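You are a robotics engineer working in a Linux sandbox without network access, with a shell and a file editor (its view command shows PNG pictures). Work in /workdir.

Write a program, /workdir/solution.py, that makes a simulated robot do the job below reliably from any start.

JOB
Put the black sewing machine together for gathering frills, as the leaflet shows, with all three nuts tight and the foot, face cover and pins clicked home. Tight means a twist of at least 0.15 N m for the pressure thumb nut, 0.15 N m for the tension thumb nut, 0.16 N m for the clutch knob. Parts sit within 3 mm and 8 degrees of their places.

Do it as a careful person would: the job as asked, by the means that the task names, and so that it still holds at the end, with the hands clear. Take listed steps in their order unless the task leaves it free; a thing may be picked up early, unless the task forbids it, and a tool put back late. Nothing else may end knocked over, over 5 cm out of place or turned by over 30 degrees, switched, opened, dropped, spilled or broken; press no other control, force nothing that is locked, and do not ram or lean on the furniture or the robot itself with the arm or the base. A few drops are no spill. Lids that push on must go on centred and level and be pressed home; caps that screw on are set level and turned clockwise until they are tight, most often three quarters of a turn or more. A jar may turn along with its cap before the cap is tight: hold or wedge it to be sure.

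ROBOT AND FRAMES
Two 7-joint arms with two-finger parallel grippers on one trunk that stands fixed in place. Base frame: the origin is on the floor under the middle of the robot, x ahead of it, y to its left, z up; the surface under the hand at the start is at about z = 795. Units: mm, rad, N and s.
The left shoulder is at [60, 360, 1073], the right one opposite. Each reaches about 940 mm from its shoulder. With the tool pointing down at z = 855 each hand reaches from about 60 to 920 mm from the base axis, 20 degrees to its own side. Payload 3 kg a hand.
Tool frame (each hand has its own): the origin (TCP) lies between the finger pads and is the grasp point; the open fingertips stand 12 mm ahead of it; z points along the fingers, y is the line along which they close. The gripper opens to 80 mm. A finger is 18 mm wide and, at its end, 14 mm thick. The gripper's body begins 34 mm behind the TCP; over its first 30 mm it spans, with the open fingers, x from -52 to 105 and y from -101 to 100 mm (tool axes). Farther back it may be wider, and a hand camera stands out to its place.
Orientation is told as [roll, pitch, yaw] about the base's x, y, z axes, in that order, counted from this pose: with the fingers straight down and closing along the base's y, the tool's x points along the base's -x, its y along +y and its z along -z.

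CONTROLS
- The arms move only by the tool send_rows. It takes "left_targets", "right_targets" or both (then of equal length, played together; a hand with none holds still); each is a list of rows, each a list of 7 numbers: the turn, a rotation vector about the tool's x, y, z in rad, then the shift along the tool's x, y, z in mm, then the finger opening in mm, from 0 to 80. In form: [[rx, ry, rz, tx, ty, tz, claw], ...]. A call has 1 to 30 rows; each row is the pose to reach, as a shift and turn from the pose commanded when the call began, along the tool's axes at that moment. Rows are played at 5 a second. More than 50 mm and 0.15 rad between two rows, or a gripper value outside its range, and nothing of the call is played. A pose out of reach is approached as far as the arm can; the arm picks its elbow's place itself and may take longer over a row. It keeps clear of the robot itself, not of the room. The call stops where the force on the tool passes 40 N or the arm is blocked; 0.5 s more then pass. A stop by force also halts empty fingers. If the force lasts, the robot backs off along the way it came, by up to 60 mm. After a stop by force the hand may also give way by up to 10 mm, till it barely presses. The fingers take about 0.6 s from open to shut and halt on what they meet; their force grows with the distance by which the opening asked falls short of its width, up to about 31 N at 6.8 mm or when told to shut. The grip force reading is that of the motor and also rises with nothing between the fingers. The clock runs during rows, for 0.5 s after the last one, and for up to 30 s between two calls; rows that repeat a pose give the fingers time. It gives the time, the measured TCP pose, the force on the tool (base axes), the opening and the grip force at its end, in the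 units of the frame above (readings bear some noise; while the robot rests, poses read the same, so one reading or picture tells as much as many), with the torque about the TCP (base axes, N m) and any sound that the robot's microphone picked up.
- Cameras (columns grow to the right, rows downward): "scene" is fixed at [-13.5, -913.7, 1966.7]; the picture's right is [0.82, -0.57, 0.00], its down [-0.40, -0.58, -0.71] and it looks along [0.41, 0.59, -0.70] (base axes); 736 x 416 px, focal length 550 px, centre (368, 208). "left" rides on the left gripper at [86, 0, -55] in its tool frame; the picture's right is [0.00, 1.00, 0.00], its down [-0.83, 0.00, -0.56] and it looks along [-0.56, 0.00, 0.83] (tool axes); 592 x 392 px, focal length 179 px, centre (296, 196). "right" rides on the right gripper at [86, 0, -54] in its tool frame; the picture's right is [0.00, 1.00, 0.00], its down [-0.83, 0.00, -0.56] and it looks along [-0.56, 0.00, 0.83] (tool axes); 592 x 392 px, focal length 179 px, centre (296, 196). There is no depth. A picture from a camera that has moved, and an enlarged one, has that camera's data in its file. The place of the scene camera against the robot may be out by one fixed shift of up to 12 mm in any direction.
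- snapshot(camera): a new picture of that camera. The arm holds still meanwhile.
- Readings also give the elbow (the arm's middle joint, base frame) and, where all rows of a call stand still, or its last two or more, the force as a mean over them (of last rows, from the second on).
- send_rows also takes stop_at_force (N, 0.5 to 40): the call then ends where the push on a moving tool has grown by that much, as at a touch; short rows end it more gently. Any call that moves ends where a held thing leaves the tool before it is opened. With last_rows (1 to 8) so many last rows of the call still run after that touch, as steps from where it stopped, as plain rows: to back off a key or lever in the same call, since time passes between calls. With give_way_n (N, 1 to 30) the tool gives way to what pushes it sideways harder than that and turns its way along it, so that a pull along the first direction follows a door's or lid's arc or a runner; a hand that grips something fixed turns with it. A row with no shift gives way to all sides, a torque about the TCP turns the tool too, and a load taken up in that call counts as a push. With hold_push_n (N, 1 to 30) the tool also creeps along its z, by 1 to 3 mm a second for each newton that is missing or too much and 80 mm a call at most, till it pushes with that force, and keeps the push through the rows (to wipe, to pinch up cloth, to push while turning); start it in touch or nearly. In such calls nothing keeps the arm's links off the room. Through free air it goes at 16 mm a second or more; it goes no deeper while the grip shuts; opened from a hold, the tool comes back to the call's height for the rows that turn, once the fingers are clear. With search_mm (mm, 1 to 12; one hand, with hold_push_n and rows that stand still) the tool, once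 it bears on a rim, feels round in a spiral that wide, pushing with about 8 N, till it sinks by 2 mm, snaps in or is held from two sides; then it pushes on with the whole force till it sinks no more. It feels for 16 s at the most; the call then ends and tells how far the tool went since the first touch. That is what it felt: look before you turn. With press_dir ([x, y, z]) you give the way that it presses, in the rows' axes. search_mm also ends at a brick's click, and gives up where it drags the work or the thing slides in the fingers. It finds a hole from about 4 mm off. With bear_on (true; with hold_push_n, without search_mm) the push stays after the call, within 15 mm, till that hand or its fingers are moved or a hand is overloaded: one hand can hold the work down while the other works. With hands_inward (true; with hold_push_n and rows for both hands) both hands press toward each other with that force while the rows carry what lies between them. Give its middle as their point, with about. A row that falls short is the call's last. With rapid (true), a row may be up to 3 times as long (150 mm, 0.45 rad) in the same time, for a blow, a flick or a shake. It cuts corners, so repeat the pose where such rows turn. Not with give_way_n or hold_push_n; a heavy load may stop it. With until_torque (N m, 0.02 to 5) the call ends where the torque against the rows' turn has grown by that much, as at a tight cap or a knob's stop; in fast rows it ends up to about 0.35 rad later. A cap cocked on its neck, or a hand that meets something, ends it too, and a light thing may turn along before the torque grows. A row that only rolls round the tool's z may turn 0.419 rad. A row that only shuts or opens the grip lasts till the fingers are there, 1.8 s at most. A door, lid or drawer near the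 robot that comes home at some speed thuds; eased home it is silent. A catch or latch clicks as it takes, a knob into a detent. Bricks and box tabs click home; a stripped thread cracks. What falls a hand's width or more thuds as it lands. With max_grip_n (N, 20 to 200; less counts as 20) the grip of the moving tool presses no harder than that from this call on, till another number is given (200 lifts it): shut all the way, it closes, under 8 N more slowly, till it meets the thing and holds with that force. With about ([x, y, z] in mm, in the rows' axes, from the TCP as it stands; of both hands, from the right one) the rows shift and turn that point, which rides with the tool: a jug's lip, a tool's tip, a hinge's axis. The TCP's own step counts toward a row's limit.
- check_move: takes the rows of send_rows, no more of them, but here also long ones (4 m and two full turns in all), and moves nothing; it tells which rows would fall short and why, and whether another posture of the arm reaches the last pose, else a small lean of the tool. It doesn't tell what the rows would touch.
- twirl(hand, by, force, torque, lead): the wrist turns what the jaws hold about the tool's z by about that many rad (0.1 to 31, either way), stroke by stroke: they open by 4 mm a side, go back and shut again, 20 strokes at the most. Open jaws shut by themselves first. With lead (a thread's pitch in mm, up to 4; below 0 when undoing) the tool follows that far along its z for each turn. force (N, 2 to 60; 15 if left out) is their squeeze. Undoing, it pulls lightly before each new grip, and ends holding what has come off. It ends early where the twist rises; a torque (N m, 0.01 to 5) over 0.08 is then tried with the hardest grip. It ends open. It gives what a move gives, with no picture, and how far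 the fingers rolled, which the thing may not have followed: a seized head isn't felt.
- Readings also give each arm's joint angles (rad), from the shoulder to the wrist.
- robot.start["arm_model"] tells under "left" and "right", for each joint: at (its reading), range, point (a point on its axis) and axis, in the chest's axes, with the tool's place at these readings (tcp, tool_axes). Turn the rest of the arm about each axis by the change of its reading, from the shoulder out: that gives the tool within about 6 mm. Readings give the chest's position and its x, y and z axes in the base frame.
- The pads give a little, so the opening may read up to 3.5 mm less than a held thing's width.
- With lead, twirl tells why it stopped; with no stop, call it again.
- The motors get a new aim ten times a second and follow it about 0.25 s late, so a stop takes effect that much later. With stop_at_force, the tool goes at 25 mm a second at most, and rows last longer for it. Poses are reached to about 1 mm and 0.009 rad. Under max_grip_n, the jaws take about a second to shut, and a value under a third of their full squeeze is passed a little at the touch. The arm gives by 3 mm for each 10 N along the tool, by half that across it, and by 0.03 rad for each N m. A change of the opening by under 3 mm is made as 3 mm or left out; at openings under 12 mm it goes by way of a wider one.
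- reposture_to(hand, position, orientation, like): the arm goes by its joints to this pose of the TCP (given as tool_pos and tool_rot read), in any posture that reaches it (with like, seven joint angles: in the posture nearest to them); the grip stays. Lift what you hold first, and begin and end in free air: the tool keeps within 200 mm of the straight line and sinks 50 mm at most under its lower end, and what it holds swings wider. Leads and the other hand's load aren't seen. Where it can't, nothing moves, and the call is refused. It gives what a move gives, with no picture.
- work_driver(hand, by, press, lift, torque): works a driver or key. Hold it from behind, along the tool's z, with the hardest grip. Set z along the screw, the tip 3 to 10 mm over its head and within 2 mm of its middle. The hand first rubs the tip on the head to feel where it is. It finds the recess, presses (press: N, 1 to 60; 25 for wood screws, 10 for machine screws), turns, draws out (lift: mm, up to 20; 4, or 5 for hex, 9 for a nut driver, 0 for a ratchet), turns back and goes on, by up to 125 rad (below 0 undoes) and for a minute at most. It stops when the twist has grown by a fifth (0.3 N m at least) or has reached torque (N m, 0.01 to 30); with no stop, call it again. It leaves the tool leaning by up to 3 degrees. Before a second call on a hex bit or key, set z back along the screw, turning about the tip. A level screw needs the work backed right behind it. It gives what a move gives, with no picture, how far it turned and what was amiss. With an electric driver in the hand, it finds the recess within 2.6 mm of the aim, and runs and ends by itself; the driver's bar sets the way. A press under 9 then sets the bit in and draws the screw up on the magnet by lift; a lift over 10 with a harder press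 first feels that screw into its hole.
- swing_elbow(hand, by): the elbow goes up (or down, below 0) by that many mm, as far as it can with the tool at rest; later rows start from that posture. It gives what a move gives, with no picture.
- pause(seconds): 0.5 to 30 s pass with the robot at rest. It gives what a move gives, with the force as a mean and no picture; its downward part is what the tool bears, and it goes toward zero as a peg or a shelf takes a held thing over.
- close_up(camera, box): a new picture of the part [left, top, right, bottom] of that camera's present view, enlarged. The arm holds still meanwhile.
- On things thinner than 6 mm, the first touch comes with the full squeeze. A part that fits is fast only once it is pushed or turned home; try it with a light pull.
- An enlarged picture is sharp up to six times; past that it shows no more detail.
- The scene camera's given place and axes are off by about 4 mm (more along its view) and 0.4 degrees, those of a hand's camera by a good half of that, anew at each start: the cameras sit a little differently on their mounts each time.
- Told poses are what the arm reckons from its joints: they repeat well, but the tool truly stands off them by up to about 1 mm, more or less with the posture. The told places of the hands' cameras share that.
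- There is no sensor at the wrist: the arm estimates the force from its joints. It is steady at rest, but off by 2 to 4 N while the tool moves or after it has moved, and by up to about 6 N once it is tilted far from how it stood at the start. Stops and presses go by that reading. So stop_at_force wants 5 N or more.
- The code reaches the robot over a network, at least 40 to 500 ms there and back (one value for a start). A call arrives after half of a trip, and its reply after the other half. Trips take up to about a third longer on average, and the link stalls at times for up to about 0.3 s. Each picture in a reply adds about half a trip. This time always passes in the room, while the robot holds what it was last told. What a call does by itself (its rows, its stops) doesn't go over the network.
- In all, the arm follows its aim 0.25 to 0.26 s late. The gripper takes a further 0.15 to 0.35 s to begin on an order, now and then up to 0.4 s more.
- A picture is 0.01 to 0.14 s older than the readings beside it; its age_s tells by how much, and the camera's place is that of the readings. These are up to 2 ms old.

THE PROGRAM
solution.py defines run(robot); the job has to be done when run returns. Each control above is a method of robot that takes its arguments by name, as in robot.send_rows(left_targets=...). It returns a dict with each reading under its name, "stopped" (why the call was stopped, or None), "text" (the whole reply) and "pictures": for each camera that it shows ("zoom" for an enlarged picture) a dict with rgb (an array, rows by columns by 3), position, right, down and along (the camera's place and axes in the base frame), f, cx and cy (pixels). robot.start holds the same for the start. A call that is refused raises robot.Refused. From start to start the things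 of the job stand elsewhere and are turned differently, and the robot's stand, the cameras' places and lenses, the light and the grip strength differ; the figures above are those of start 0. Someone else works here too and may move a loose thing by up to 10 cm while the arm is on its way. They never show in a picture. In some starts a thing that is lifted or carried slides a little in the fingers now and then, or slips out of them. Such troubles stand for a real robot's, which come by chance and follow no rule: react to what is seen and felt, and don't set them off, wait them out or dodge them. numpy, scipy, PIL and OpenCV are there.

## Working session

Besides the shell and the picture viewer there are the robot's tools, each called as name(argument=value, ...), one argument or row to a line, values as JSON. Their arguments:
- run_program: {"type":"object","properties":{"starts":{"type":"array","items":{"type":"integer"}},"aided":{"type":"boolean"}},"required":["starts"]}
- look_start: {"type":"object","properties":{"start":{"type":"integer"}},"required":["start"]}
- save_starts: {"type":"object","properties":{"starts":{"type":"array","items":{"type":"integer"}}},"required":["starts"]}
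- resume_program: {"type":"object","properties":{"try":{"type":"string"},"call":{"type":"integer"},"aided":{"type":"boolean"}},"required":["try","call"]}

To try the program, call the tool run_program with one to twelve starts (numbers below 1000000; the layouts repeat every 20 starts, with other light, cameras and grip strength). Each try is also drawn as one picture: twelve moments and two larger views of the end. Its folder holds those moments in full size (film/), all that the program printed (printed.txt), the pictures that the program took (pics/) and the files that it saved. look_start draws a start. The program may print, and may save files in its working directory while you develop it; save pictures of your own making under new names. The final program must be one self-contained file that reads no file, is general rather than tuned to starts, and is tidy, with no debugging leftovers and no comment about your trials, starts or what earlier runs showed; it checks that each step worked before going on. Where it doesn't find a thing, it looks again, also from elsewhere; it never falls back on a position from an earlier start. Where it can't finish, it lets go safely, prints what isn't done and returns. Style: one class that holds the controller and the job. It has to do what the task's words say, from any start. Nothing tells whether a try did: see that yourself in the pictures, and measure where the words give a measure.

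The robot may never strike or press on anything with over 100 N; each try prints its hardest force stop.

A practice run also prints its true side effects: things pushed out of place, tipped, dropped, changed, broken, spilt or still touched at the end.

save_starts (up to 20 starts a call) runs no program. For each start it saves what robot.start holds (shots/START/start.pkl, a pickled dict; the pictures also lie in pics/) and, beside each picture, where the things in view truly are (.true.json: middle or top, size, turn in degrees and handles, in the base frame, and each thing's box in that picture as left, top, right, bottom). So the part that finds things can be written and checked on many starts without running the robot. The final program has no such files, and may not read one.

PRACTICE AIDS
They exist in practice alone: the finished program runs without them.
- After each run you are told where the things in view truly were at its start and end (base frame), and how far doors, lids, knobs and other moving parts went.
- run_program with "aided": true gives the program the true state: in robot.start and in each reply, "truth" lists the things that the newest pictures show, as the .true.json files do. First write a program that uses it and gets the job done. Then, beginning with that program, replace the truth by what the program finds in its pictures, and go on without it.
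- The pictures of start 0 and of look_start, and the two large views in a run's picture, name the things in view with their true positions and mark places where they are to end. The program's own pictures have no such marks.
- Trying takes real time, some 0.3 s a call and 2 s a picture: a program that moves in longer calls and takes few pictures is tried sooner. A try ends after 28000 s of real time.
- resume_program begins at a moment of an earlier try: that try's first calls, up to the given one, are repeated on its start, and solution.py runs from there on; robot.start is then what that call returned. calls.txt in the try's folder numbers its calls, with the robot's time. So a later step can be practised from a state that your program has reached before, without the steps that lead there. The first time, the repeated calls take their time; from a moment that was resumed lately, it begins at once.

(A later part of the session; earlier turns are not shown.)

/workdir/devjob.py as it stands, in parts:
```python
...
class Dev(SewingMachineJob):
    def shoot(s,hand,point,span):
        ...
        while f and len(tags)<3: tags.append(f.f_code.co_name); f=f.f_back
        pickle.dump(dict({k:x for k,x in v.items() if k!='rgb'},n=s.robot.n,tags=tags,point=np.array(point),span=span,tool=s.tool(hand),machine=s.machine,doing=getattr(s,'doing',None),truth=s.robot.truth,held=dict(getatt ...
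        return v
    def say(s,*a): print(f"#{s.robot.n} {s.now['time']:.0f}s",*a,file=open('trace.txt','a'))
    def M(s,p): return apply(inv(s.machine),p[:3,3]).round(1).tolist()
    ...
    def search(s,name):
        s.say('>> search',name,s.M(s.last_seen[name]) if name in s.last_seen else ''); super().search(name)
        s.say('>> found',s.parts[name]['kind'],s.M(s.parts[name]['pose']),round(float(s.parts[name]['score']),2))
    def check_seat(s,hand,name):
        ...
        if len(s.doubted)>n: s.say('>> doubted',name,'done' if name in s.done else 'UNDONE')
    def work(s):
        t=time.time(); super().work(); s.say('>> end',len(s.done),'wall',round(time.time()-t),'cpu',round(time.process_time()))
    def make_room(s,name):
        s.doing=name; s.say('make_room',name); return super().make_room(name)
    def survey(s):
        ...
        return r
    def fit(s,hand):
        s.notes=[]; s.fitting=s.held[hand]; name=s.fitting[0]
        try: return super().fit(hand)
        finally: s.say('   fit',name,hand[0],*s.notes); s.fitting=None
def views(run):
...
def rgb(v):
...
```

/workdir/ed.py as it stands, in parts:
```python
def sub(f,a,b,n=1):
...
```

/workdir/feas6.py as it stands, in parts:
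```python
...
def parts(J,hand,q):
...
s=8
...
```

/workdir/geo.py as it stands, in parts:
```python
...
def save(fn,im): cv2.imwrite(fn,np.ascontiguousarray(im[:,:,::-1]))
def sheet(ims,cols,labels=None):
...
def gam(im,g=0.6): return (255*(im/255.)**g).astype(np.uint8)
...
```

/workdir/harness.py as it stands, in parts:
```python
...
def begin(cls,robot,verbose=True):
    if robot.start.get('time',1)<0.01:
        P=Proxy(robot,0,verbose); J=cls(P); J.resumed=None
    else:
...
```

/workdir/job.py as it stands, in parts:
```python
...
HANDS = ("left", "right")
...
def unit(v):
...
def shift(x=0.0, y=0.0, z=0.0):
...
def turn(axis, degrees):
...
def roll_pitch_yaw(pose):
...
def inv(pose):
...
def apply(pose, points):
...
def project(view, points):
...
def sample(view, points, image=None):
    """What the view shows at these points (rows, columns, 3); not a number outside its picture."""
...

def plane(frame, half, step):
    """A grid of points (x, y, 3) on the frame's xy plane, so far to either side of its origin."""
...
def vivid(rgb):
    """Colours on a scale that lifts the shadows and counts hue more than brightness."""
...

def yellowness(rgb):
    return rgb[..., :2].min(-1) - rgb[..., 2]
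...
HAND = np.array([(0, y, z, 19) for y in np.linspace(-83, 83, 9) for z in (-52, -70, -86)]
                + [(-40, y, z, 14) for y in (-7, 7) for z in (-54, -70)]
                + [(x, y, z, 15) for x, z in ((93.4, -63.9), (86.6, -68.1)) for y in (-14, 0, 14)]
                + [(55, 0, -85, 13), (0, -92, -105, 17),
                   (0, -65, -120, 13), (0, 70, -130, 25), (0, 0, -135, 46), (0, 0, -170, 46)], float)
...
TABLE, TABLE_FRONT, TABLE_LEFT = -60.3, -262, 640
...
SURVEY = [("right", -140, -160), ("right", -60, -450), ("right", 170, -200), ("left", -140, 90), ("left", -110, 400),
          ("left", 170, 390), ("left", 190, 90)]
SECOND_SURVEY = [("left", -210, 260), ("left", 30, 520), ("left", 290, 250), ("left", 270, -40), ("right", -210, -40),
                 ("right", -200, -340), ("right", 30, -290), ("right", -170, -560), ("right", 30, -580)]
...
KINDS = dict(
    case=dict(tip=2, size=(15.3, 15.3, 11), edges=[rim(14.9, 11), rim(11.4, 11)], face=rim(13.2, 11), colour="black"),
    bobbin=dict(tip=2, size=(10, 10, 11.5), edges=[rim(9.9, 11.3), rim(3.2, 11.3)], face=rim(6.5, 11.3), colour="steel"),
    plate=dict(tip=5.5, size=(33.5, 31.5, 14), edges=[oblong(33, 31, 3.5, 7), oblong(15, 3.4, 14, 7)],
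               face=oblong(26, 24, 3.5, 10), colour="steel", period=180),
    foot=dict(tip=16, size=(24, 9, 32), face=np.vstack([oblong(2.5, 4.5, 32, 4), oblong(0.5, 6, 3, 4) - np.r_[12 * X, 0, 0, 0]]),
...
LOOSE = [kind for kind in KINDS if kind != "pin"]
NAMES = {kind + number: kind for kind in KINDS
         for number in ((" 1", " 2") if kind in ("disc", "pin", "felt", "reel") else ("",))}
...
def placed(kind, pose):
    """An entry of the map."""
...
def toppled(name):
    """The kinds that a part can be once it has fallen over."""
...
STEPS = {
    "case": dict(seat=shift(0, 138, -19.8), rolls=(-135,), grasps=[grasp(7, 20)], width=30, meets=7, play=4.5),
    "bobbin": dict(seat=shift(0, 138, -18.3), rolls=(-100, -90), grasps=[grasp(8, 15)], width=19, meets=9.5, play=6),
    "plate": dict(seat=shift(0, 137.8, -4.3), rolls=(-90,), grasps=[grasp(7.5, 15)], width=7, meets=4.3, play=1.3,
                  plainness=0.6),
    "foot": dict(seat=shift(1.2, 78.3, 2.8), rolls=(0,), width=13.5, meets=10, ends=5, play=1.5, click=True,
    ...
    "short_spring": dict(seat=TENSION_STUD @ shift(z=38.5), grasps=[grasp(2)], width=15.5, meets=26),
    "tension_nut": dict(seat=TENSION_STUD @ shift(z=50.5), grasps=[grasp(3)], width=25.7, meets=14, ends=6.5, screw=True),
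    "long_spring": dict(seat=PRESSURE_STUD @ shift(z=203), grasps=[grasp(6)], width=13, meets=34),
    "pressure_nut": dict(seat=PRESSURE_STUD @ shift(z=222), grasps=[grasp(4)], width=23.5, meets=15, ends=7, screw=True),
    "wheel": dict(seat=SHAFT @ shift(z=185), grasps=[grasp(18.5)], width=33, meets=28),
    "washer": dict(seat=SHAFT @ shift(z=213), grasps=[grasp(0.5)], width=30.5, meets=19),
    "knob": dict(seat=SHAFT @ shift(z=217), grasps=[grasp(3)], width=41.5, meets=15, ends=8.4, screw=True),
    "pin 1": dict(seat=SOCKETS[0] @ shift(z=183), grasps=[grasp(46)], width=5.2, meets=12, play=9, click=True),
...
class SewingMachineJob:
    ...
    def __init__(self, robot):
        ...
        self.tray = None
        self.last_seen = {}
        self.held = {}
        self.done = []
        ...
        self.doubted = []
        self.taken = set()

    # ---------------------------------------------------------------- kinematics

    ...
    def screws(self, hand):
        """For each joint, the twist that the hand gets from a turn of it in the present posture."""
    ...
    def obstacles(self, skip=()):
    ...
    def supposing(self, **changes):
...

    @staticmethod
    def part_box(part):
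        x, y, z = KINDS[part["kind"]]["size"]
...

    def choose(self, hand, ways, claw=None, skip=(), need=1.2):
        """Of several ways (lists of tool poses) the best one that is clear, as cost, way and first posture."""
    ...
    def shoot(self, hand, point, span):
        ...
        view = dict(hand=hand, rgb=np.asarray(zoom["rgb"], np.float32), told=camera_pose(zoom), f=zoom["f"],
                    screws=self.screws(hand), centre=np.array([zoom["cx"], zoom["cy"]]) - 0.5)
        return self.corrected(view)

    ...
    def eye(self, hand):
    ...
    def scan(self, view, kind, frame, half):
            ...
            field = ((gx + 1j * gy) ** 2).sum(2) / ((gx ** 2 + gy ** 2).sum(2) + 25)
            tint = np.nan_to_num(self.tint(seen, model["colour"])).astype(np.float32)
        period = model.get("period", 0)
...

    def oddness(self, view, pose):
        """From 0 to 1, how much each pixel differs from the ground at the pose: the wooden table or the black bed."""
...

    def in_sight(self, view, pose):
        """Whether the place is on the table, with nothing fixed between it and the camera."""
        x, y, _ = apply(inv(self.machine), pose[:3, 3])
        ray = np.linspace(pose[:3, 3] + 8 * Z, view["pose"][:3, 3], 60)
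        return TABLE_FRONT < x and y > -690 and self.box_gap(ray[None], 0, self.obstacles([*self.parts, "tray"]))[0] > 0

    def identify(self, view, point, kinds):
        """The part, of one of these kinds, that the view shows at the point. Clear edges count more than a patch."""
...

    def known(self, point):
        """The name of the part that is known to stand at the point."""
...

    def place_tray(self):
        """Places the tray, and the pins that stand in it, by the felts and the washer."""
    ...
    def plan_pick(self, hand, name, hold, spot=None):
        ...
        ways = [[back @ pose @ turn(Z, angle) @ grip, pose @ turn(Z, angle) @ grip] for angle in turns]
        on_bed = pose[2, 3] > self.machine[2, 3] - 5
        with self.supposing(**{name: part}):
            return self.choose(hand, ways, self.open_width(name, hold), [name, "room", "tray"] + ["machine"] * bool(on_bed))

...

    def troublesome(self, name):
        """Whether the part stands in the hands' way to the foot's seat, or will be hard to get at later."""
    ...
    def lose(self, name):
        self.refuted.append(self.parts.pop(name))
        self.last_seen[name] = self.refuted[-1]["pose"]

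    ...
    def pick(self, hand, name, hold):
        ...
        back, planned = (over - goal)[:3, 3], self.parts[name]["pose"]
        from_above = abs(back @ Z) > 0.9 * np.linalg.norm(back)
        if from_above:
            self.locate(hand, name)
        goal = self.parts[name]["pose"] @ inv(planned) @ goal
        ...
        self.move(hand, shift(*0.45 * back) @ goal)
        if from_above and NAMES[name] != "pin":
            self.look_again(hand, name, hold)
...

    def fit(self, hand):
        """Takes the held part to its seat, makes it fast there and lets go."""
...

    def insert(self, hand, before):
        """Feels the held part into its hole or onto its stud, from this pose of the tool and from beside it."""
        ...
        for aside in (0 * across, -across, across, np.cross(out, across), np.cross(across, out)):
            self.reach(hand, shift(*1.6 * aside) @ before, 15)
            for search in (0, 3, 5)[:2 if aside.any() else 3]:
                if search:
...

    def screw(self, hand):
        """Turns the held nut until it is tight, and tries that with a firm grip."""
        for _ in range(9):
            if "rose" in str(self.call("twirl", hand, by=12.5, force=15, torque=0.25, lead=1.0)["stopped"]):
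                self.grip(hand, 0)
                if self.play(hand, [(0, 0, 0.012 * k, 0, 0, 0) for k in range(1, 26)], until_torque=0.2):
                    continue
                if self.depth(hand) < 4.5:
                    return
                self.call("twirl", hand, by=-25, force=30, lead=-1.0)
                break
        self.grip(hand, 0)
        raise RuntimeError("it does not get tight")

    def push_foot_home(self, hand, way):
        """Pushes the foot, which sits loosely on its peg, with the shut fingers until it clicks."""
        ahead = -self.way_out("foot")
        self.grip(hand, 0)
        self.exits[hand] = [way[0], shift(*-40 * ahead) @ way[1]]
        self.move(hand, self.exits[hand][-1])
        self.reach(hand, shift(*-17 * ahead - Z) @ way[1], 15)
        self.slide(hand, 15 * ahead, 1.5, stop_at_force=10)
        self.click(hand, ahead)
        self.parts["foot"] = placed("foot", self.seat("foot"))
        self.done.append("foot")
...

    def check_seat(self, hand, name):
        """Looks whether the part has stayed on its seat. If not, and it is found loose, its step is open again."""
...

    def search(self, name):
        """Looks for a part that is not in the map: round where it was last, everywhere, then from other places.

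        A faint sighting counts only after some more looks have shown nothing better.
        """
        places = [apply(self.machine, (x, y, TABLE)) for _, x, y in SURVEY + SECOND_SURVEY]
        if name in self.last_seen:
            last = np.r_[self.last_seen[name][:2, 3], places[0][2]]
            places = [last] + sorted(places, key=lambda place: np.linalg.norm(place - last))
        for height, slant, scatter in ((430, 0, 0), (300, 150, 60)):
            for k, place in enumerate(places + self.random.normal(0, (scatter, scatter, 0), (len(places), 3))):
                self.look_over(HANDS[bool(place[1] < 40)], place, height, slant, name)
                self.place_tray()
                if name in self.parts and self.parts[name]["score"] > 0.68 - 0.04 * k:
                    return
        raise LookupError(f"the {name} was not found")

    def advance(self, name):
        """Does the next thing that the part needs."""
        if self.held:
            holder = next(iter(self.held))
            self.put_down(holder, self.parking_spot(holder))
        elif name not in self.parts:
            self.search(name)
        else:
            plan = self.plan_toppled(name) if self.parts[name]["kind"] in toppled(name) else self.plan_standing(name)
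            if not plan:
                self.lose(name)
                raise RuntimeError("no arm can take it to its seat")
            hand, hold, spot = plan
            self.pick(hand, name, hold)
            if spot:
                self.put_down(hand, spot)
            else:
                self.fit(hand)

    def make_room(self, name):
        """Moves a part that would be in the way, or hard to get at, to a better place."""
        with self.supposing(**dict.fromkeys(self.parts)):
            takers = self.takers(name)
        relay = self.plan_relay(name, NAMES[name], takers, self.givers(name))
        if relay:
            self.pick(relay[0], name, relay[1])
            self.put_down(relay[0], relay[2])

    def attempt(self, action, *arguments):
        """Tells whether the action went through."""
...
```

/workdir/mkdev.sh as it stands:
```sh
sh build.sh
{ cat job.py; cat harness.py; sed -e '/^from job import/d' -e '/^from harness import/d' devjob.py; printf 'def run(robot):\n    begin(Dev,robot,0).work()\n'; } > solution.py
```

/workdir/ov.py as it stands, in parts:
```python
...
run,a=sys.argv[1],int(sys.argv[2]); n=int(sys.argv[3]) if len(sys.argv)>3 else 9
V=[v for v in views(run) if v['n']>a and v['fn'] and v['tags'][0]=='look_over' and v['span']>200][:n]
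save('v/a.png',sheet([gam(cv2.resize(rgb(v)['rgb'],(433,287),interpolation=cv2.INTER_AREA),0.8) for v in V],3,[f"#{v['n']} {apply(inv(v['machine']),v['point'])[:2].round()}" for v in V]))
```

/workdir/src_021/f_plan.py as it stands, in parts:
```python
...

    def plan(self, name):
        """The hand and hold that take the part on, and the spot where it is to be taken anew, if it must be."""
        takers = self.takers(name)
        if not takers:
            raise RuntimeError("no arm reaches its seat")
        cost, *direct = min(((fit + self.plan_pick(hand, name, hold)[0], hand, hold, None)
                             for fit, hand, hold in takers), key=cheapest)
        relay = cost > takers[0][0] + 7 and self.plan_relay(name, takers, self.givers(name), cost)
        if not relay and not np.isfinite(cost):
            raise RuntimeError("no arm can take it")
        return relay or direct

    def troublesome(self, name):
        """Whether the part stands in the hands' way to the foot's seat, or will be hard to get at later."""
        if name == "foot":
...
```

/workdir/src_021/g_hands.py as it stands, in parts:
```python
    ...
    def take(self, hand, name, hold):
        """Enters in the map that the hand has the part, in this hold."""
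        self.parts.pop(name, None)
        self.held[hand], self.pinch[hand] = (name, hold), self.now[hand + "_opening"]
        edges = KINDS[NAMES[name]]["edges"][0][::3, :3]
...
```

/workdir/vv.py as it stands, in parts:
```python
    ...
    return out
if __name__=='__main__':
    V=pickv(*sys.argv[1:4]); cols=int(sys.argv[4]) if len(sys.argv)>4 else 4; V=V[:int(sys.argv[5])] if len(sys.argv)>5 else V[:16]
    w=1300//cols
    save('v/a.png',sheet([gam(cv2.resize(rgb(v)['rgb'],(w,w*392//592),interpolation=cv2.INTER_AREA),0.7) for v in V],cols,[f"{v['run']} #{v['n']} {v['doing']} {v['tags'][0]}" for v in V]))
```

```bash
cd /workdir && cat >> t_b3.py <<'E'
    break
  break
Mi=inv(J.machine); q=J.found['left'][-1]; arm,radii,T=J.arm_balls('left',q)
for i in range(len(radii)):
    if link[i]>3: print(link[i],apply(Mi,arm[0,i]).round(),radii[i],[round(J.box_gap(arm[:,[i]],radii[[i]],[b])[0]) for b in J.fixed['machine'][:9]])
B,r=J.hand_balls('left',T,fingers=False)
for i in range(len(r)):
    g=J.box_gap(B[:,[i]],r[[i]],J.obstacles())[0]
    if g<8: print(HAND[i],apply(Mi,B[0,i]).round(),round(g,1))
print(J.arms['left']['limits'])
E
python t_b3.py | tail -24; python - <<'E'
import sys; sys.path.append('/workdir')
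from vv import *
import glob
f=sorted(glob.glob('runs/025_start223/film/*'))
print(f)
E
```

```text
left [ 0.03 -0.38 -0.92] [-0.8  -0.56  0.2 ] body [1.12] gap [3.26] slack [19.85] lim 0.12 [-0.08  1.5   0.98  0.93 -0.78  0.9  -3.52] [179. 221. 193. 129.  90.  58.  71.  34.   3.  91.  97.] inf
left [ 0.02 -0.38 -0.92] [-0.81 -0.55  0.21] body [1.24] gap [3.25] slack [18.86] lim 0.11 [-0.08  1.5   0.99  0.92 -0.79  0.91 -3.53] [179. 221. 192. 129.  90.  57.  71.  34.   3.  92.  99.] 17.0
left [ 0.03 -0.38 -0.92] [-0.81 -0.55  0.2 ] body [0.98] gap [2.97] slack [19.12] lim 0.11 [-0.08  1.5   0.98  0.92 -0.78  0.91 -3.54] [179. 222. 192. 129.  89.  57.  71.  34.   3.  92.  98.] inf
left [ 0.02 -0.38 -0.92] [-0.82 -0.54  0.2 ] body [0.95] gap [3.34] slack [18.3] lim 0.09 [-0.08  1.5   0.99  0.91 -0.78  0.92 -3.56] [179. 222. 192. 129.  89.  57.  71.  34.   3.  93. 100.] inf
4 [-171.  454.  291.] 58 [343, 349, 339, 402, 367, 369, 351, 356, 373]
4 [-122.  407.  274.] 58 [294, 299, 275, 340, 305, 310, 287, 292, 312]
4 [-77. 363. 259.] 58 [256, 258, 219, 285, 250, 259, 231, 236, 257]
5 [-81. 274. 266.] 36 [247, 246, 162, 246, 200, 209, 173, 176, 199]
5 [-46. 241. 254.] 36 [227, 225, 119, 208, 161, 174, 129, 132, 159]
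5 [-11. 207. 242.] 36 [211, 207, 82, 175, 128, 141, 90, 92, 122]
5 [ 74. 218. 207.] 50 [164, 161, 81, 151, 130, 141, 94, 105, 115]
5 [ 49. 189. 219.] 50 [174, 169, 47, 135, 103, 114, 59, 68, 84]
5 [ 28. 163. 229.] 50 [184, 179, 22, 128, 84, 96, 31, 37, 63]
6 [143. 168. 228.] 47 [189, 187, 95, 173, 162, 170, 108, 117, 114]
6 [142. 181. 260.] 47 [221, 218, 112, 202, 183, 192, 123, 126, 134]
[[-2.86 -1.73 -2.86  0.1  -2.86 -0.58 -3.65]
 [ 2.86  1.73  2.86  3.04  2.86  3.12  2.08]]
['runs/025_start223/film/00_0s.png', 'runs/025_start223/film/01_39s.png', 'runs/025_start223/film/02_80s.png', 'runs/025_start223/film/03_123s.png', 'runs/025_start223/film/04_203s.png', 'runs/025_start223/film/05_287s.png', 'runs/025_start223/film/06_453s.png', 'runs/025_start223/film/07_623s.png', 'runs/025_start223/film/08_818s.png', 'runs/025_start223/film/09_955s.png', 'runs/025_start223/film/10_1120s.png', 'runs/025_start223/film/11_1265s.png']
```

```bash
cd /workdir && cat > t_ch.py <<'E'
from vv import *
def rays(view):
    u, v = np.meshgrid(*map(np.arange, view["rgb"].shape[1::-1]))
    return apply(view["pose"], np.dstack([(np.dstack([u, v]) - view["centre"]) / view["f"], np.ones(u.shape)]) * 400)
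def change(view,before):
    now, then = (vivid(cv2.GaussianBlur(rgb, (0, 0), 0.8)) for rgb in (view["rgb"], sample(before, rays(view))))
    near = np.ones((3, 3), np.uint8)
    out = np.maximum(now - cv2.dilate(then, near), cv2.erode(then, near) - now).max(2)
    return np.nan_to_num(np.clip(out, 0, 1), nan=0.5)
def pairs(run):
    V=[v for v in views(run) if v['fn'] and v['tags'][0]=='look_over' and v['span']>200]
    S=[v for v in V if v['tags'][1]=='survey']; out=[]
    for v in V:
        if v['tags'][1]!='survey':
            b=min(S,key=lambda s:np.linalg.norm((s['pose']-v['pose'])[:3,3]))
            d=np.linalg.norm((b['pose']-v['pose'])[:3,3])
            if d<6: out.append((v,b,d))
    return out
if __name__=='__main__':
    P=pairs(sys.argv[1]); print([(v['n'],round(d,1)) for v,b,d in P]); ims=[];labs=[]
    for v,b,d in P[int(sys.argv[2]):int(sys.argv[2])+4]:
        rgb(v);rgb(b); c=change(v,b)
        ims+=[gam(v['rgb'],0.8),gam(np.nan_to_num(sample(b,rays(v))),0.8),np.dstack([c*255]*3)]; labs+=[f"#{v['n']}",f"#{b['n']} {d:.1f}",'']
    save('v/a.png',sheet([cv2.resize(np.float32(i),(444,294),interpolation=cv2.INTER_AREA) for i in ims],3,labs))
E
python t_ch.py 025_start235 0
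```

```text
[(853, np.float64(1.4)), (860, np.float64(0.9)), (866, np.float64(0.5)), (869, np.float64(1.0)), (880, np.float64(1.1)), (882, np.float64(1.1)), (888, np.float64(0.2)), (896, np.float64(0.6)), (899, np.float64(1.1)), (905, np.float64(0.4)), (909, np.float64(0.3)), (917, np.float64(5.6)), (925, np.float64(0.7)), (936, np.float64(1.0)), (938, np.float64(0.8)), (945, np.float64(1.0)), (950, np.float64(0.6)), (965, np.float64(1.2)), (972, np.float64(1.2)), (984, np.float64(2.2)), (1003, np.float64(1.1)), (1009, np.float64(0.4)), (1014, np.float64(1.6)), (1036, np.float64(0.4)), (1055, np.float64(2.3)), (1061, np.float64(1.0)), (1067, np.float64(0.8)), (1083, np.float64(0.9)), (1100, np.float64(1.6)), (1107, np.float64(0.4)), (1114, np.float64(0.8)), (1120, np.float64(5.9)), (1130, np.float64(1.9)), (1137, np.float64(5.8)), (1151, np.float64(0.6)), (1156, np.float64(0.9)), (1163, np.float64(2.1)), (1174, np.float64(1.0)), (1181, np.float64(0.4)), (1186, np.float64(0.7)), (1194, np.float64(0.9)), (1209, np.float64(1.4)), (1219, np.float64(0.4)), (1221, np.float64(0.9)), (1227, np.float64(0.6)), (1231, np.float64(0.5)), (1240, np.float64(5.7)), (1247, np.float64(0.8)), (1254, np.float64(0.5)), (1262, np.float64(0.7)), (1269, np.float64(2.2)), (1276, np.float64(0.7)), (1281, np.float64(1.2)), (1293, np.float64(0.4)), (1299, np.float64(1.2)), (1337, np.float64(0.6)), (1339, np.float64(0.9)), (1345, np.float64(0.5)), (1349, np.float64(1.2)), (1365, np.float64(0.7)), (1372, np.float64(0.6)), (1379, np.float64(1.8)), (1386, np.float64(0.7)), (1394, np.float64(0.6)), (1406, np.float64(1.1)), (1413, np.float64(0.6)), (1419, np.float64(1.3)), (1479, np.float64(1.5)), (1485, np.float64(5.7)), (1492, np.float64(0.9)), (1503, np.float64(2.2)), (1510, np.float64(0.6)), (1513,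 np.float64(1.0)), (1520, np.float64(0.7)), (1530, np.float64(0.6)), (1540, np.float64(0.6)), (1547, np.float64(1.4)), (1561, np.float64(1.0)), (1567, np.float64(1.2)), (1575, np.float64(0.3)), (1616, np.float64(0.5)), (1619, np.float64(1.4)), (1626, np.float64(0.6)), (1630, np.float64(0.6)), (1644, np.float64(1.0)), (1651, np.float64(0.4)), (1659, np.float64(1.0)), (1666, np.float64(2.1)), (1673, np.float64(1.1)), (1684, np.float64(1.2)), (1693, np.float64(1.1)), (1698, np.float64(1.3))]
```

View /workdir/v/a.png

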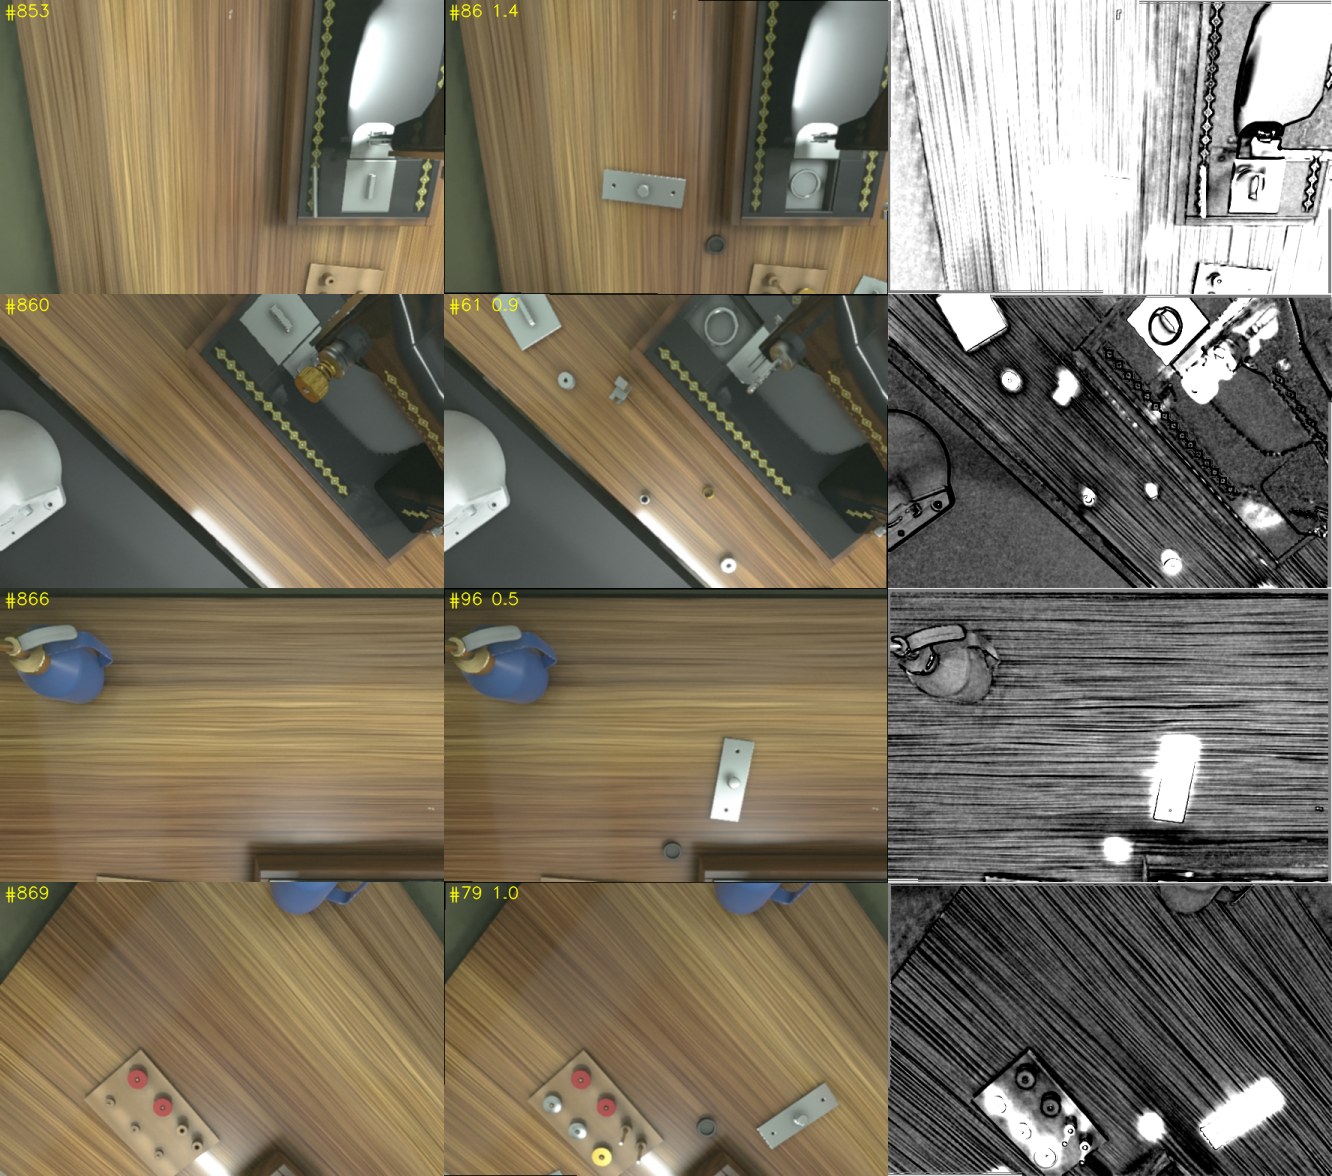

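```bash
cd /workdir && python - <<'E'
s=open('t_ch.py').read()
a=s.index('def change'); b=s.index('def pairs')
s=s[:a]+'''def change(view,before):
    now, then = (cv2.GaussianBlur(rgb, (0, 0), 0.8) for rgb in (view["rgb"], sample(before, rays(view))))
    now, then = vivid(now), vivid(then * np.nanmedian((now + 1) / (then + 1), axis=(0, 1)).astype(np.float32))
    near = np.ones((3, 3), np.uint8)
    out = np.maximum(now - cv2.dilate(then, near), cv2.erode(then, near) - now).max(2)
    return np.where(np.isnan(then[...,0]),0.5,np.clip(out/0.7 - 0.3, 0, 1))
'''+s[b:].replace("print([(v['n'],round(d,1)) for v,b,d in P]); ","")
open('t_ch.py','w').write(s)
E
python - <<'E'
import sys; sys.path.append('/workdir')
from t_ch import *
ims=[];labs=[]
for run,ks in (('025_start235',(0,1,2)),('025_start231',(0,1,2)),('024_start207',(0,3,5)),('024_start204',(0,2,4))):
    P=pairs(run)
    for k in ks:
        v,b,d=P[k]; rgb(v);rgb(b); c=change(v,b); im=gam(v['rgb'],0.8)*0.6; im[...,0]+=c*100; im[...,1]+=c*100; im[...,2]*=(1-c); ims.append(np.clip(im+c[...,None]*40,0,255)); labs.append(f"{run[-3:]} #{v['n']} {d:.1f}")
save('v/a.png',sheet([cv2.resize(np.float32(i),(444,294),interpolation=cv2.INTER_AREA) for i in ims],3,labs))
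E
```

```text
/workdir/t_ch.py:10: RuntimeWarning: overflow encountered in divide
  return np.where(np.isnan(then[...,0]),0.5,np.clip(out/0.7 - 0.3, 0, 1))
/workdir/geo.py:38: RuntimeWarning: invalid value encountered in cast
  o[y:y+im.shape[0],x:x+im.shape[1]]=im
```

View /workdir/v/a.png

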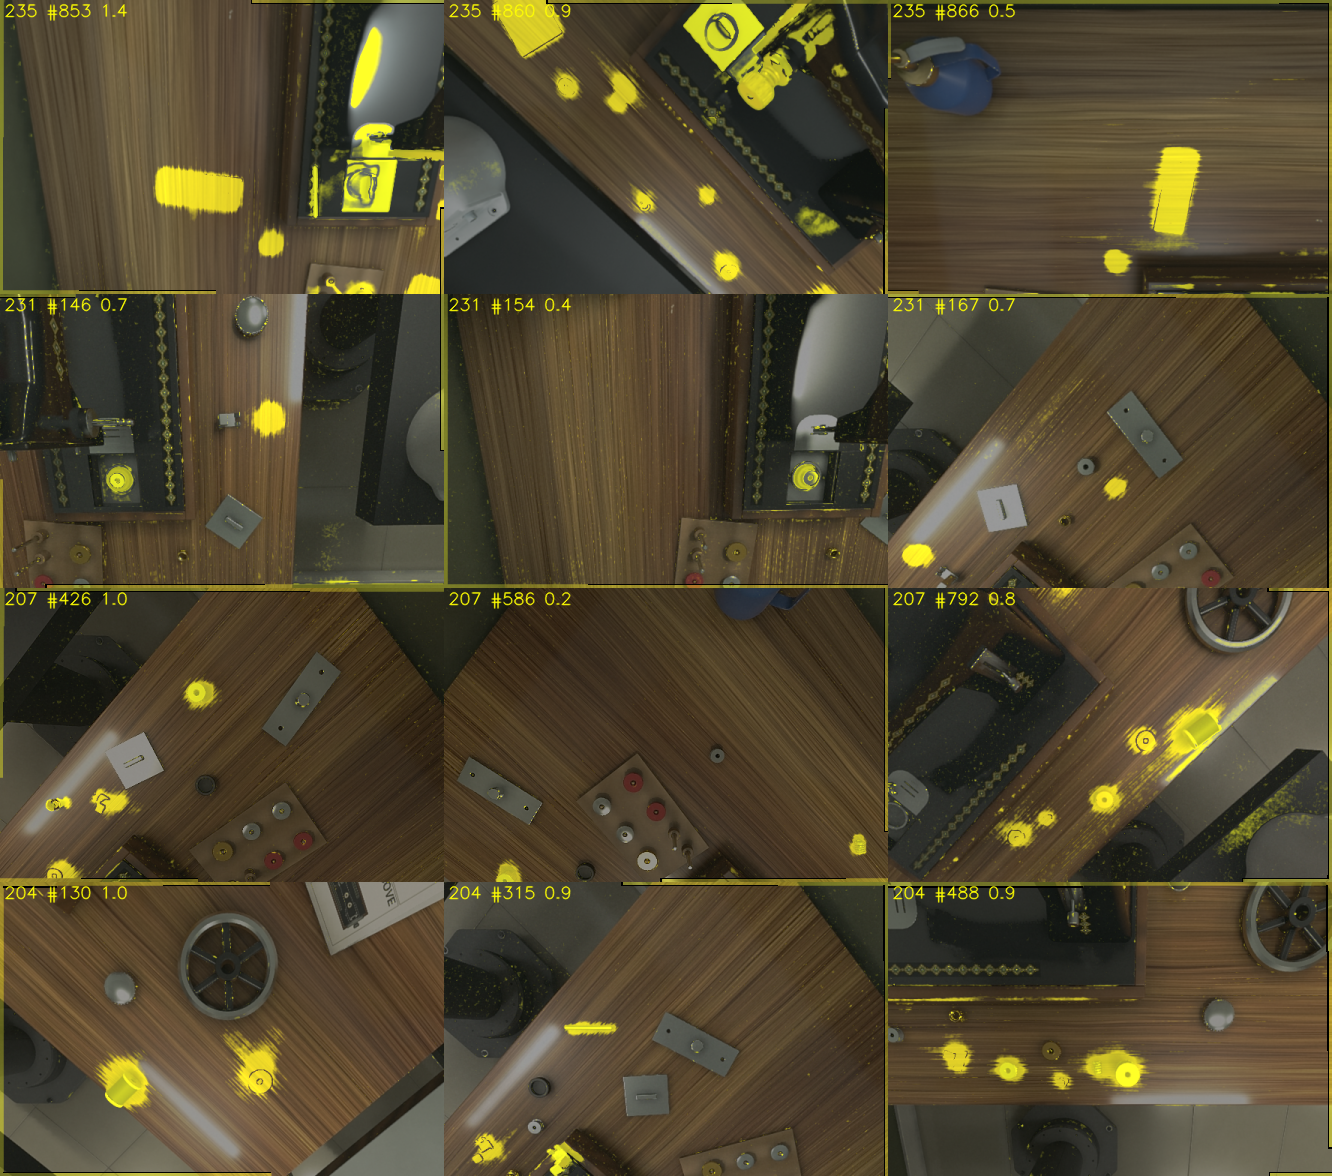

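```bash
cd /workdir && cp -r src src_025 && python - <<'E'
from ed import *
# helpers
sub('a_head.py','''def plane(frame, half, step):''','''def rays(view):
    """For each pixel of the view, a point on its line of sight, about as far off as the table."""
    pixels = np.dstack(np.meshgrid(*map(np.arange, view["rgb"].shape[1::-1])))
    return apply(view["pose"], 400 * np.dstack([(pixels - view["centre"]) / view["f"], np.ones(pixels.shape[:2])]))


def plane(frame, half, step):''')
sub('a_head.py','''def yellowness(rgb):''','''def change(view, before):
    """From 0 to 1, how much each pixel has changed since an earlier view from the same place."""
    then = np.nan_to_num(sample(before, rays(view)))
    gain = np.median((view["rgb"] + 1) / (then + 1), axis=(0, 1))
    now, then = (vivid(cv2.GaussianBlur(np.minimum(rgb, 255 * np.minimum(gain, 1)), (0, 0), 0.8))
                 for rgb in (view["rgb"], gain * then))
    beyond = np.maximum(now - cv2.dilate(then, None), cv2.erode(then, None) - now).max(2)
    return np.clip(beyond / 0.7 - 0.45, 0, 1)


def yellowness(rgb):''')
sub(d,'''screws=self.screws(hand), centre=np.array([zoom["cx"], zoom["cy"]]) - 0.5)
        return self.corrected(view)''','''screws=self.screws(hand), centre=np.array([zoom["cx"], zoom["cy"]]) - 0.5)
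        return dict(self.corrected(view), point=point, span=span, change=np.ones(view["rgb"].shape[:2], np.float32))''')
sub(m,'''        self.last_seen = {}
''','''        self.overviews = []
        self.last_seen = {}
''')
sub(e,'''            tint = np.nan_to_num(self.tint(seen, model["colour"])).astype(np.float32)''',
'''            tint = np.nan_to_num(self.tint(seen, model["colour"]) * sample(view, points, view["change"])).astype(np.float32)''')
between(e,'    def oddness(','    @staticmethod\n    def tint','''    def on_bed(self, pose):
        return pose[2, 3] > self.machine[2, 3] - 20

    def oddness(self, view, pose):
        """From 0 to 1, how much each pixel stands out from the ground at the pose: new, and on the table not wood."""
        if self.on_bed(pose):
            return view["change"]
        hue = -np.diff(np.log(cv2.GaussianBlur(view["rgb"], (0, 0), max(0.5, 0.7 / self.blotch(view, pose))) + 10), axis=2)
        wood = np.median(hue[hue.sum(2) >= min(0.45, hue.sum(2).max())], axis=0)
        return np.clip(np.linalg.norm((hue - wood) / np.float32((0.16, 0.3)), axis=2) - 0.25, 0, view["change"])

''')
between(e,'    def in_sight(','    def identify(','''    def in_sight(self, view, pose):
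        """Whether the place is on the table, with nothing fixed or fitted between it and the camera."""
        x, y, _ = apply(inv(self.machine), pose[:3, 3])
        ray = np.linspace(pose[:3, 3] + 8 * Z, view["pose"][:3, 3], 60)
        return TABLE_FRONT < x and y > -690 and self.box_gap(ray[None], 0, self.obstacles([*self.loose(), "tray"]))[0] > 0

''')
between(e,'    def known(','    def place_tray(','''    def loose(self):
        return {name: part for name, part in self.parts.items() if name not in self.done}

    def known(self, point):
        """The name of the loose part that is known to stand at the point."""
        return next((name for name, part in self.loose().items()
                     if self.box_gap(np.r_[point[:2], part["pose"][2, 3] + 1][None, None], 0, [self.part_box(part)]) < 3), None)

    def note(self, part):
        """Enters a sighting, unless there are better ones of its place or kind, or it is faint and has failed twice."""
        kind, place = part["kind"], part["pose"][:3, 3]
        rival = self.known(place)
        if rival and self.parts[rival]["score"] > part["score"] - 0.3 * (self.parts[rival]["kind"] == "wheel"):
            return
        failures = sum(false["kind"] == kind and np.linalg.norm(false["pose"][:3, 3] - place) < 10 for false in self.refuted)
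        if failures > (5 if part["score"] > 0.7 else 1):
            return
        self.parts.pop(rival, None)
        names = [name for name in NAMES if NAMES[name] == KINDS[kind].get("of", kind) and name not in self.done]
        name = min(names, key=lambda name: self.parts[name]["score"] if name in self.parts else 0, default=None)
        former = self.parts.get(name, dict(kind=kind, score=0))
        if name and former["score"] < part["score"] and ("of" in KINDS[former["kind"]] or "of" not in KINDS[kind]):
            self.parts[name] = part

    def examine(self, view, lost=None):
        """Looks closely at all in this view of the table that may be a part.

        A lost part is also looked for on the bed and lying on its side; that counts less where nothing shows it as new.
        """
        kinds, zooms, seen = LOOSE + (toppled(lost) if lost else []), [], []
        own = [NAMES[lost]] + toppled(lost) if lost else []
        fields = [(kind, self.ground(kind, view["point"]), (0.7 * view["span"],) * 2) for kind in kinds]
        fields += [(kind, self.machine, (85, 176)) for kind in own if kind != "pin"]
        hints = [(score + (kind == "wheel" and score > 0.4), pose) for kind, frame, half in fields
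                 for score, pose in self.scan(view, kind, frame, half) if score > 0.3 and self.in_sight(view, pose)]
        for _, pose in sorted(hints, key=lambda hint: -hint[0]):
            place, name = pose[:3, 3], self.known(pose[:3, 3])
            if name and self.parts[name]["score"] > 0.6 or any(np.linalg.norm(place - p) < 18 for p in seen):
                continue
            seen.append(place)
            zoom = next((z for z in zooms if (np.abs(project(z, place) - z["rgb"].shape[1::-1] * np.array(0.5)) < 90).all()), None)
            if zoom is None:
                zoom = self.shoot(view["hand"], place, 170)
                zoom["change"] = np.nan_to_num(sample(view, rays(zoom), view["change"]), nan=1)
                zooms.append(zoom)
            part = self.identify(zoom, place, own if self.on_bed(pose) else kinds)
            if part["score"] and view["change"].all() and (self.on_bed(pose) or "of" in KINDS[part["kind"]]):
                part["score"] -= 0.2
            if part["score"] > 0.42 and self.in_sight(view, part["pose"]) and not (lost and self.over_seat(lost, part["pose"])):
                self.note(part)

    def over_seat(self, name, pose):
        """Whether the part, at this pose, is on its seat or right before it."""
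        x, y, z = apply(inv(self.seat(name)), pose[:3, 3])
        return np.hypot(x, y) < 20 and -20 < z < STEPS[name]["meets"] + 60

    def look_over(self, hand, point, height=430, slant=0, lost=None):
        """Looks down on the table round the point and enters the parts in the map; gives the view, if it gets one."""
        toward = unit(np.r_[self.arms[hand]["point"][0, :2] - point[:2], 0])
        if not self.face(hand, point, [height * Z + toward * (slant + d) for d in (0, 50, 100, 150, -slant)]):
            return None
        view = dict(self.shoot(hand, point, height), posture=self.trail[hand][-1])
        self.examine(view, lost)
        return view

    def survey(self):
        """Maps the parts, and keeps the views, with the parts blotted out, to tell later what is new."""
        views = [self.look_over(hand, apply(self.machine, (x, y, TABLE)))
                 for k, (hand, x, y) in enumerate(SURVEY + SECOND_SURVEY)
                 if k < len(SURVEY) or any(name not in self.parts for name in NAMES if NAMES[name] != "pin")]
        self.overviews = [view for view in views if view]
        for view in self.overviews:
            for pose, half in map(self.part_box, self.parts.values()):
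                radius = (np.linalg.norm(half) + 4) / self.blotch(view, pose)
                cv2.circle(view["rgb"], np.clip(project(view, pose[:3, 3]), -999, 9999).astype(int), int(radius), (0, 0, 255), -1)
        self.place_tray()

    def look_round(self, name):
        """Takes the survey's views again, from where the part was last; tells whether it is among what is new there.

        A faint sighting counts only after some more looks have shown nothing better.
        """
        last = self.last_seen.get(name, self.machine)[:3, 3]
        for k, before in enumerate(sorted(self.overviews, key=lambda view: np.linalg.norm(view["point"] - last))):
            if self.travel(before["hand"], before["posture"]):
                view = self.shoot(before["hand"], before["point"], before["span"])
                self.examine(dict(view, change=change(view, before)), name)
            if name in self.parts and self.parts[name]["score"] > 0.66 - 0.05 * k:
                break
        self.place_tray()
        return name in self.parts

''')
sub(f,'''        on_bed = pose[2, 3] > self.machine[2, 3] - 5
        with self.supposing(**{name: part}):
            return self.choose(hand, ways, self.open_width(name, hold), [name, "room", "tray"] + ["machine"] * bool(on_bed))''',
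'''        skip = [name, "room", "tray"] + (["machine"] if self.on_bed(pose) else [])
        with self.supposing(**{name: part}):
            return self.choose(hand, ways, self.open_width(name, hold), skip)''')
sub(m,'need=1.2):','need=0.6):')
sub(f,'''    def troublesome(self, name):''','''    def plan(self, name):
        return self.plan_toppled(name) if self.parts[name]["kind"] in toppled(name) else self.plan_standing(name)

    def blocker(self, name):
        """The loose part close by without which the hands could get at this one."""
        apart = {neighbour: np.linalg.norm((part["pose"] - self.parts[name]["pose"])[:3, 3])
                 for neighbour, part in self.loose().items() if neighbour != name and part["kind"] in LOOSE}
        for neighbour in sorted(apart, key=apart.get)[:2]:
            with self.supposing(**{neighbour: None}):
                if apart[neighbour] < 140 and self.plan(name):
                    return neighbour
        return None

    def troublesome(self, name):''')
sub(g,'''        from_above = abs(back @ Z) > 0.9 * np.linalg.norm(back)
        if from_above:
            self.locate(hand, name)''','''        shows = abs(back @ Z) > 0.9 * np.linalg.norm(back)
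        shows &= "edges" in KINDS[self.parts[name]["kind"]] or not self.on_bed(planned)
        if shows:
            self.locate(hand, name)''')
sub(g,'if from_above and NAMES[name] != "pin":','if shows and NAMES[name] != "pin":')
between(g,'    def fit(self, hand):','    def insert(','''    def approach(self, hand, name, hold):
        """Brings the hand before the part's seat, and gives its way in."""
        way = self.bring(hand, self.plan_fit, name, hold)
        if name == "foot":
            self.exits[hand].append(way.pop(1))
            self.move(hand, self.exits[hand][-1])
        return way

    def fit(self, hand, way):
        """Puts the held part on its seat by this way, makes it fast there and lets go."""
        name, _ = self.held[hand]
        step, out = STEPS[name], self.way_out(name)
        self.heard = ""
        self.insert(hand, shift(*out * (step["meets"] + 5 - step.get("ends", 0))) @ way[1])
        if step.get("screw"):
            self.screw(hand)
        if step.get("click") and name != "foot":
            self.click(hand, -out)
        if name == "foot":
            self.release(hand, None, out)
            self.push_foot_home(hand, way)
        else:
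            self.done.append(name)
            self.release(hand, placed(NAMES[name], self.seat(name)), out)
        if not step.get("screw") and not step.get("click"):
            self.check_seat(hand, name)

''')
sub(g,'''            self.reach(hand, shift(*1.6 * aside) @ before, 15)
''','''            if self.depth(hand) > step["meets"]:
                self.reach(hand, shift(*1.6 * aside) @ before, 15)
''')
between(g,'    def screw(self, hand):','    def push_foot_home(','''    def screw(self, hand):
        """Turns the held nut until it is tight, and tries that with a firm grip. One that binds early is undone."""
        name, hold = self.held[hand]
        turned = 0
        for _ in range(9):
            twirled = self.call("twirl", hand, by=12.5, force=15, torque=0.25, lead=1.0)
            turned += twirled["fingers rolled"]
            depth, there = self.depth(hand), inv(self.seat(name)) @ self.carried(hand)
            due = shift(z=max(0, STEPS[name]["ends"] - turned / (2 * np.pi))) @ turn(Z, np.degrees(roll_pitch_yaw(there)[2]))
            self.claw[hand] = twirled[hand + "_opening"]
            if np.linalg.norm((there - due)[:3, 3]) > 1.2:
                self.move(hand, self.seat(name) @ due @ hold, 1.5, stop_at_force=10)
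            if "rose" in str(twirled["stopped"]):
                self.grip(hand, 0)
                if self.play(hand, [(0, 0, 0.012 * k, 0, 0, 0) for k in range(1, 26)], until_torque=0.2):
                    continue
                if turned > 22 or depth < 3 or name in self.resumed:
                    return
                self.call("twirl", hand, by=-turned - 7, force=30, lead=-1.0)
                break
        self.grip(hand, 0)
        raise RuntimeError("it does not get tight")

''')
between(g,'    def check_seat(',None,'''    def seen_seated(self, hand, name, depth):
        """Whether the hand's camera shows the part on its seat, or so far before it at the most."""
        step, kind = STEPS[name], NAMES[name]
        seat = self.seat(name) @ turn(Z, step.get("rolls", (0,))[0])
        view = self.shoot(hand, apply(seat, 5 * Z), 2 * max(KINDS[kind]["size"]) + 25 + depth)
        offsets = [shift(x, y, z) for x, y, _ in plane(np.eye(4), (1.5, 1.5), 0.5).reshape(-1, 3) for z in np.arange(-1.5, depth, 0.5)]
        return self.likeness(view, kind, seat @ offsets).max() > step.get("plainness", 0.28)

    def check_seat(self, hand, name):
        """Looks whether the part has stayed on its seat. If not, and it is found loose, its step is open again."""
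        if self.seen_seated(hand, name, STEPS[name].get("play", 2.5) + 2) or self.doubted.count(name) > 1:
            return
        self.doubted.append(name)
        self.done.remove(name)
        seated = self.parts.pop(name)
        self.attempt(self.look_round, name)
        if any(twin not in self.parts for twin in NAMES if NAMES[twin] == NAMES[name] and twin not in self.done):
            self.parts[name] = seated
            self.done.append(name)

    def resume(self, name):
        """Goes on with a part that slipped out before its seat, if it is there; one to be made fast is felt for."""
        step = STEPS[name]
        del self.last_seen[name]
        for _, hand, hold in self.takers(name)[:1]:
            self.withdraw(hand)
            self.grip(hand, step["width"] + 8)
            way = self.approach(hand, name, hold)
            if step.get("screw") or step.get("click"):
                self.move(hand, way[1], 3, stop_at_force=8)
                if abs(self.grip(hand, 0) - step["width"]) < 2.5:
                    self.resumed.add(name)
                    self.take(hand, name, hold)
                    self.fit(hand, way)
                else:
                    self.grip(hand, step["width"] + 8)
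            elif self.seen_seated(hand, name, step["meets"]):
                self.parts[name] = placed(NAMES[name], self.seat(name))
                self.done.append(name)
''')
sub(g,'''        self.parts.pop(name)
        self.taken.add(name)''','''        self.parts.pop(name, None)
        self.taken.add(name)''')
sub(m,'''        self.taken = set()
''','''        self.taken = set()
        self.resumed = set()
''')
between(h,'    def search(','    def make_room(','''    def search(self, name):
        """Looks for a part that is not in the map: among what is new, on its seat, then everywhere from other places."""
        last = self.last_seen.get(name)
        if self.look_round(name):
            return
        if last is not None and self.over_seat(name, last):
            self.resume(name)
            return
        places = [apply(self.machine, (x, y, TABLE)) for _, x, y in SECOND_SURVEY + SURVEY]
        if last is not None:
            last = np.r_[last[:2, 3], places[0][2]]
            places = [last] + sorted(places, key=lambda place: np.linalg.norm(place - last))
        for height, slant, scatter in ((430, 0, 0), (300, 150, 60)):
            for k, place in enumerate(places + self.random.normal(0, (scatter, scatter, 0), (len(places), 3))):
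                self.look_over(HANDS[bool(place[1] < 40)], place, height, slant, name)
                self.place_tray()
                if name in self.parts and self.parts[name]["score"] > 0.6 - 0.04 * k:
                    return
        raise LookupError(f"the {name} was not found")

    def advance(self, name):
        """Does the next thing that the part needs."""
        if self.held:
            holder = next(iter(self.held))
            self.put_down(holder, self.parking_spot(holder))
        elif name not in self.parts:
            self.search(name)
        elif plan := self.plan(name):
            hand, hold, spot = plan
            self.pick(hand, name, hold)
            if spot:
                self.put_down(hand, spot)
            else:
                self.fit(hand, self.approach(hand, name, hold))
        elif not ((neighbour := self.blocker(name)) and self.make_room(neighbour)):
            self.lose(name)
            raise RuntimeError("no arm can take it to its seat")

''')
sub(h,'''        """Moves a part that would be in the way, or hard to get at, to a better place."""
        with self.supposing(**dict.fromkeys(self.parts)):
            takers = self.takers(name)
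''','''        """Moves a part that would be in the way, or hard to get at, to a better place; tells whether it could."""
        with self.supposing(**dict.fromkeys(self.loose())):
            takers = self.takers(name)
        self.shunned.append(self.parts[name]["pose"][:3, 3])
''')
sub(h,'''            self.put_down(relay[0], relay[2])
''','''            self.put_down(relay[0], relay[2])
        return bool(relay)
''')
sub('b_steps.py','meets=14, ends=6.5, screw=True)','meets=14, ends=6.5,\n                        play=4, screw=True)')
sub('b_steps.py','meets=15, ends=7, screw=True)','meets=15, ends=7,\n                         play=4, screw=True)')
sub('b_steps.py','meets=15, ends=8.4, screw=True)','meets=15, ends=8.4, play=3.5, screw=True)')
s=open('devjob.py').read()
s=s.replace("if k!='rgb'},n=s.robot.n,tags=tags,point=np.array(point),span=span,","if k not in('rgb','change')},n=s.robot.n,tags=tags,")
s=s.replace("        s.say('>> found',s.parts[name]['kind'],s.M(s.parts[name]['pose']),round(float(s.parts[name]['score']),2))","        s.say('>> found',*((s.parts[name]['kind'],s.M(s.parts[name]['pose']),round(float(s.parts[name]['score']),2)) if name in s.parts else ['nothing']),'DONE'*(name in s.done))")
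s=s.replace("def fit(s,hand):","def fit(s,hand,way):").replace("super().fit(hand)","super().fit(hand,way)")
s=s.replace("    def work(s):","""    def seen_seated(s,hand,name,depth):
        r=super().seen_seated(hand,name,depth)
        if not r or depth>9: s.say('>> seen_seated',name,r)
        return r
    def resume(s,name): s.say('>> resume',name); return super().resume(name)
    def work(s):""")
s=s.replace("s.doing=name; s.say('make_room',name); return super().make_room(name)","s.doing=name; s.say('make_room',name); r=super().make_room(name); r or s.say('>> no relay'); return r")
s=s.replace("astype(np.float32)\n    return v","astype(np.float32)\n    v.setdefault('change',np.ones(v['rgb'].shape[:2],np.float32))\n    return v")
s=s.replace("J.resumed","J.resumed_")
open('devjob.py','w').write(s)
s=open('harness.py').read().replace('J.resumed','J.resumed_'); open('harness.py','w').write(s)
E
sh build.sh; python -c "import job"; python -m pyflakes job.py 2>&1 | head
```

```text
python3.13: No module named pyflakes
```

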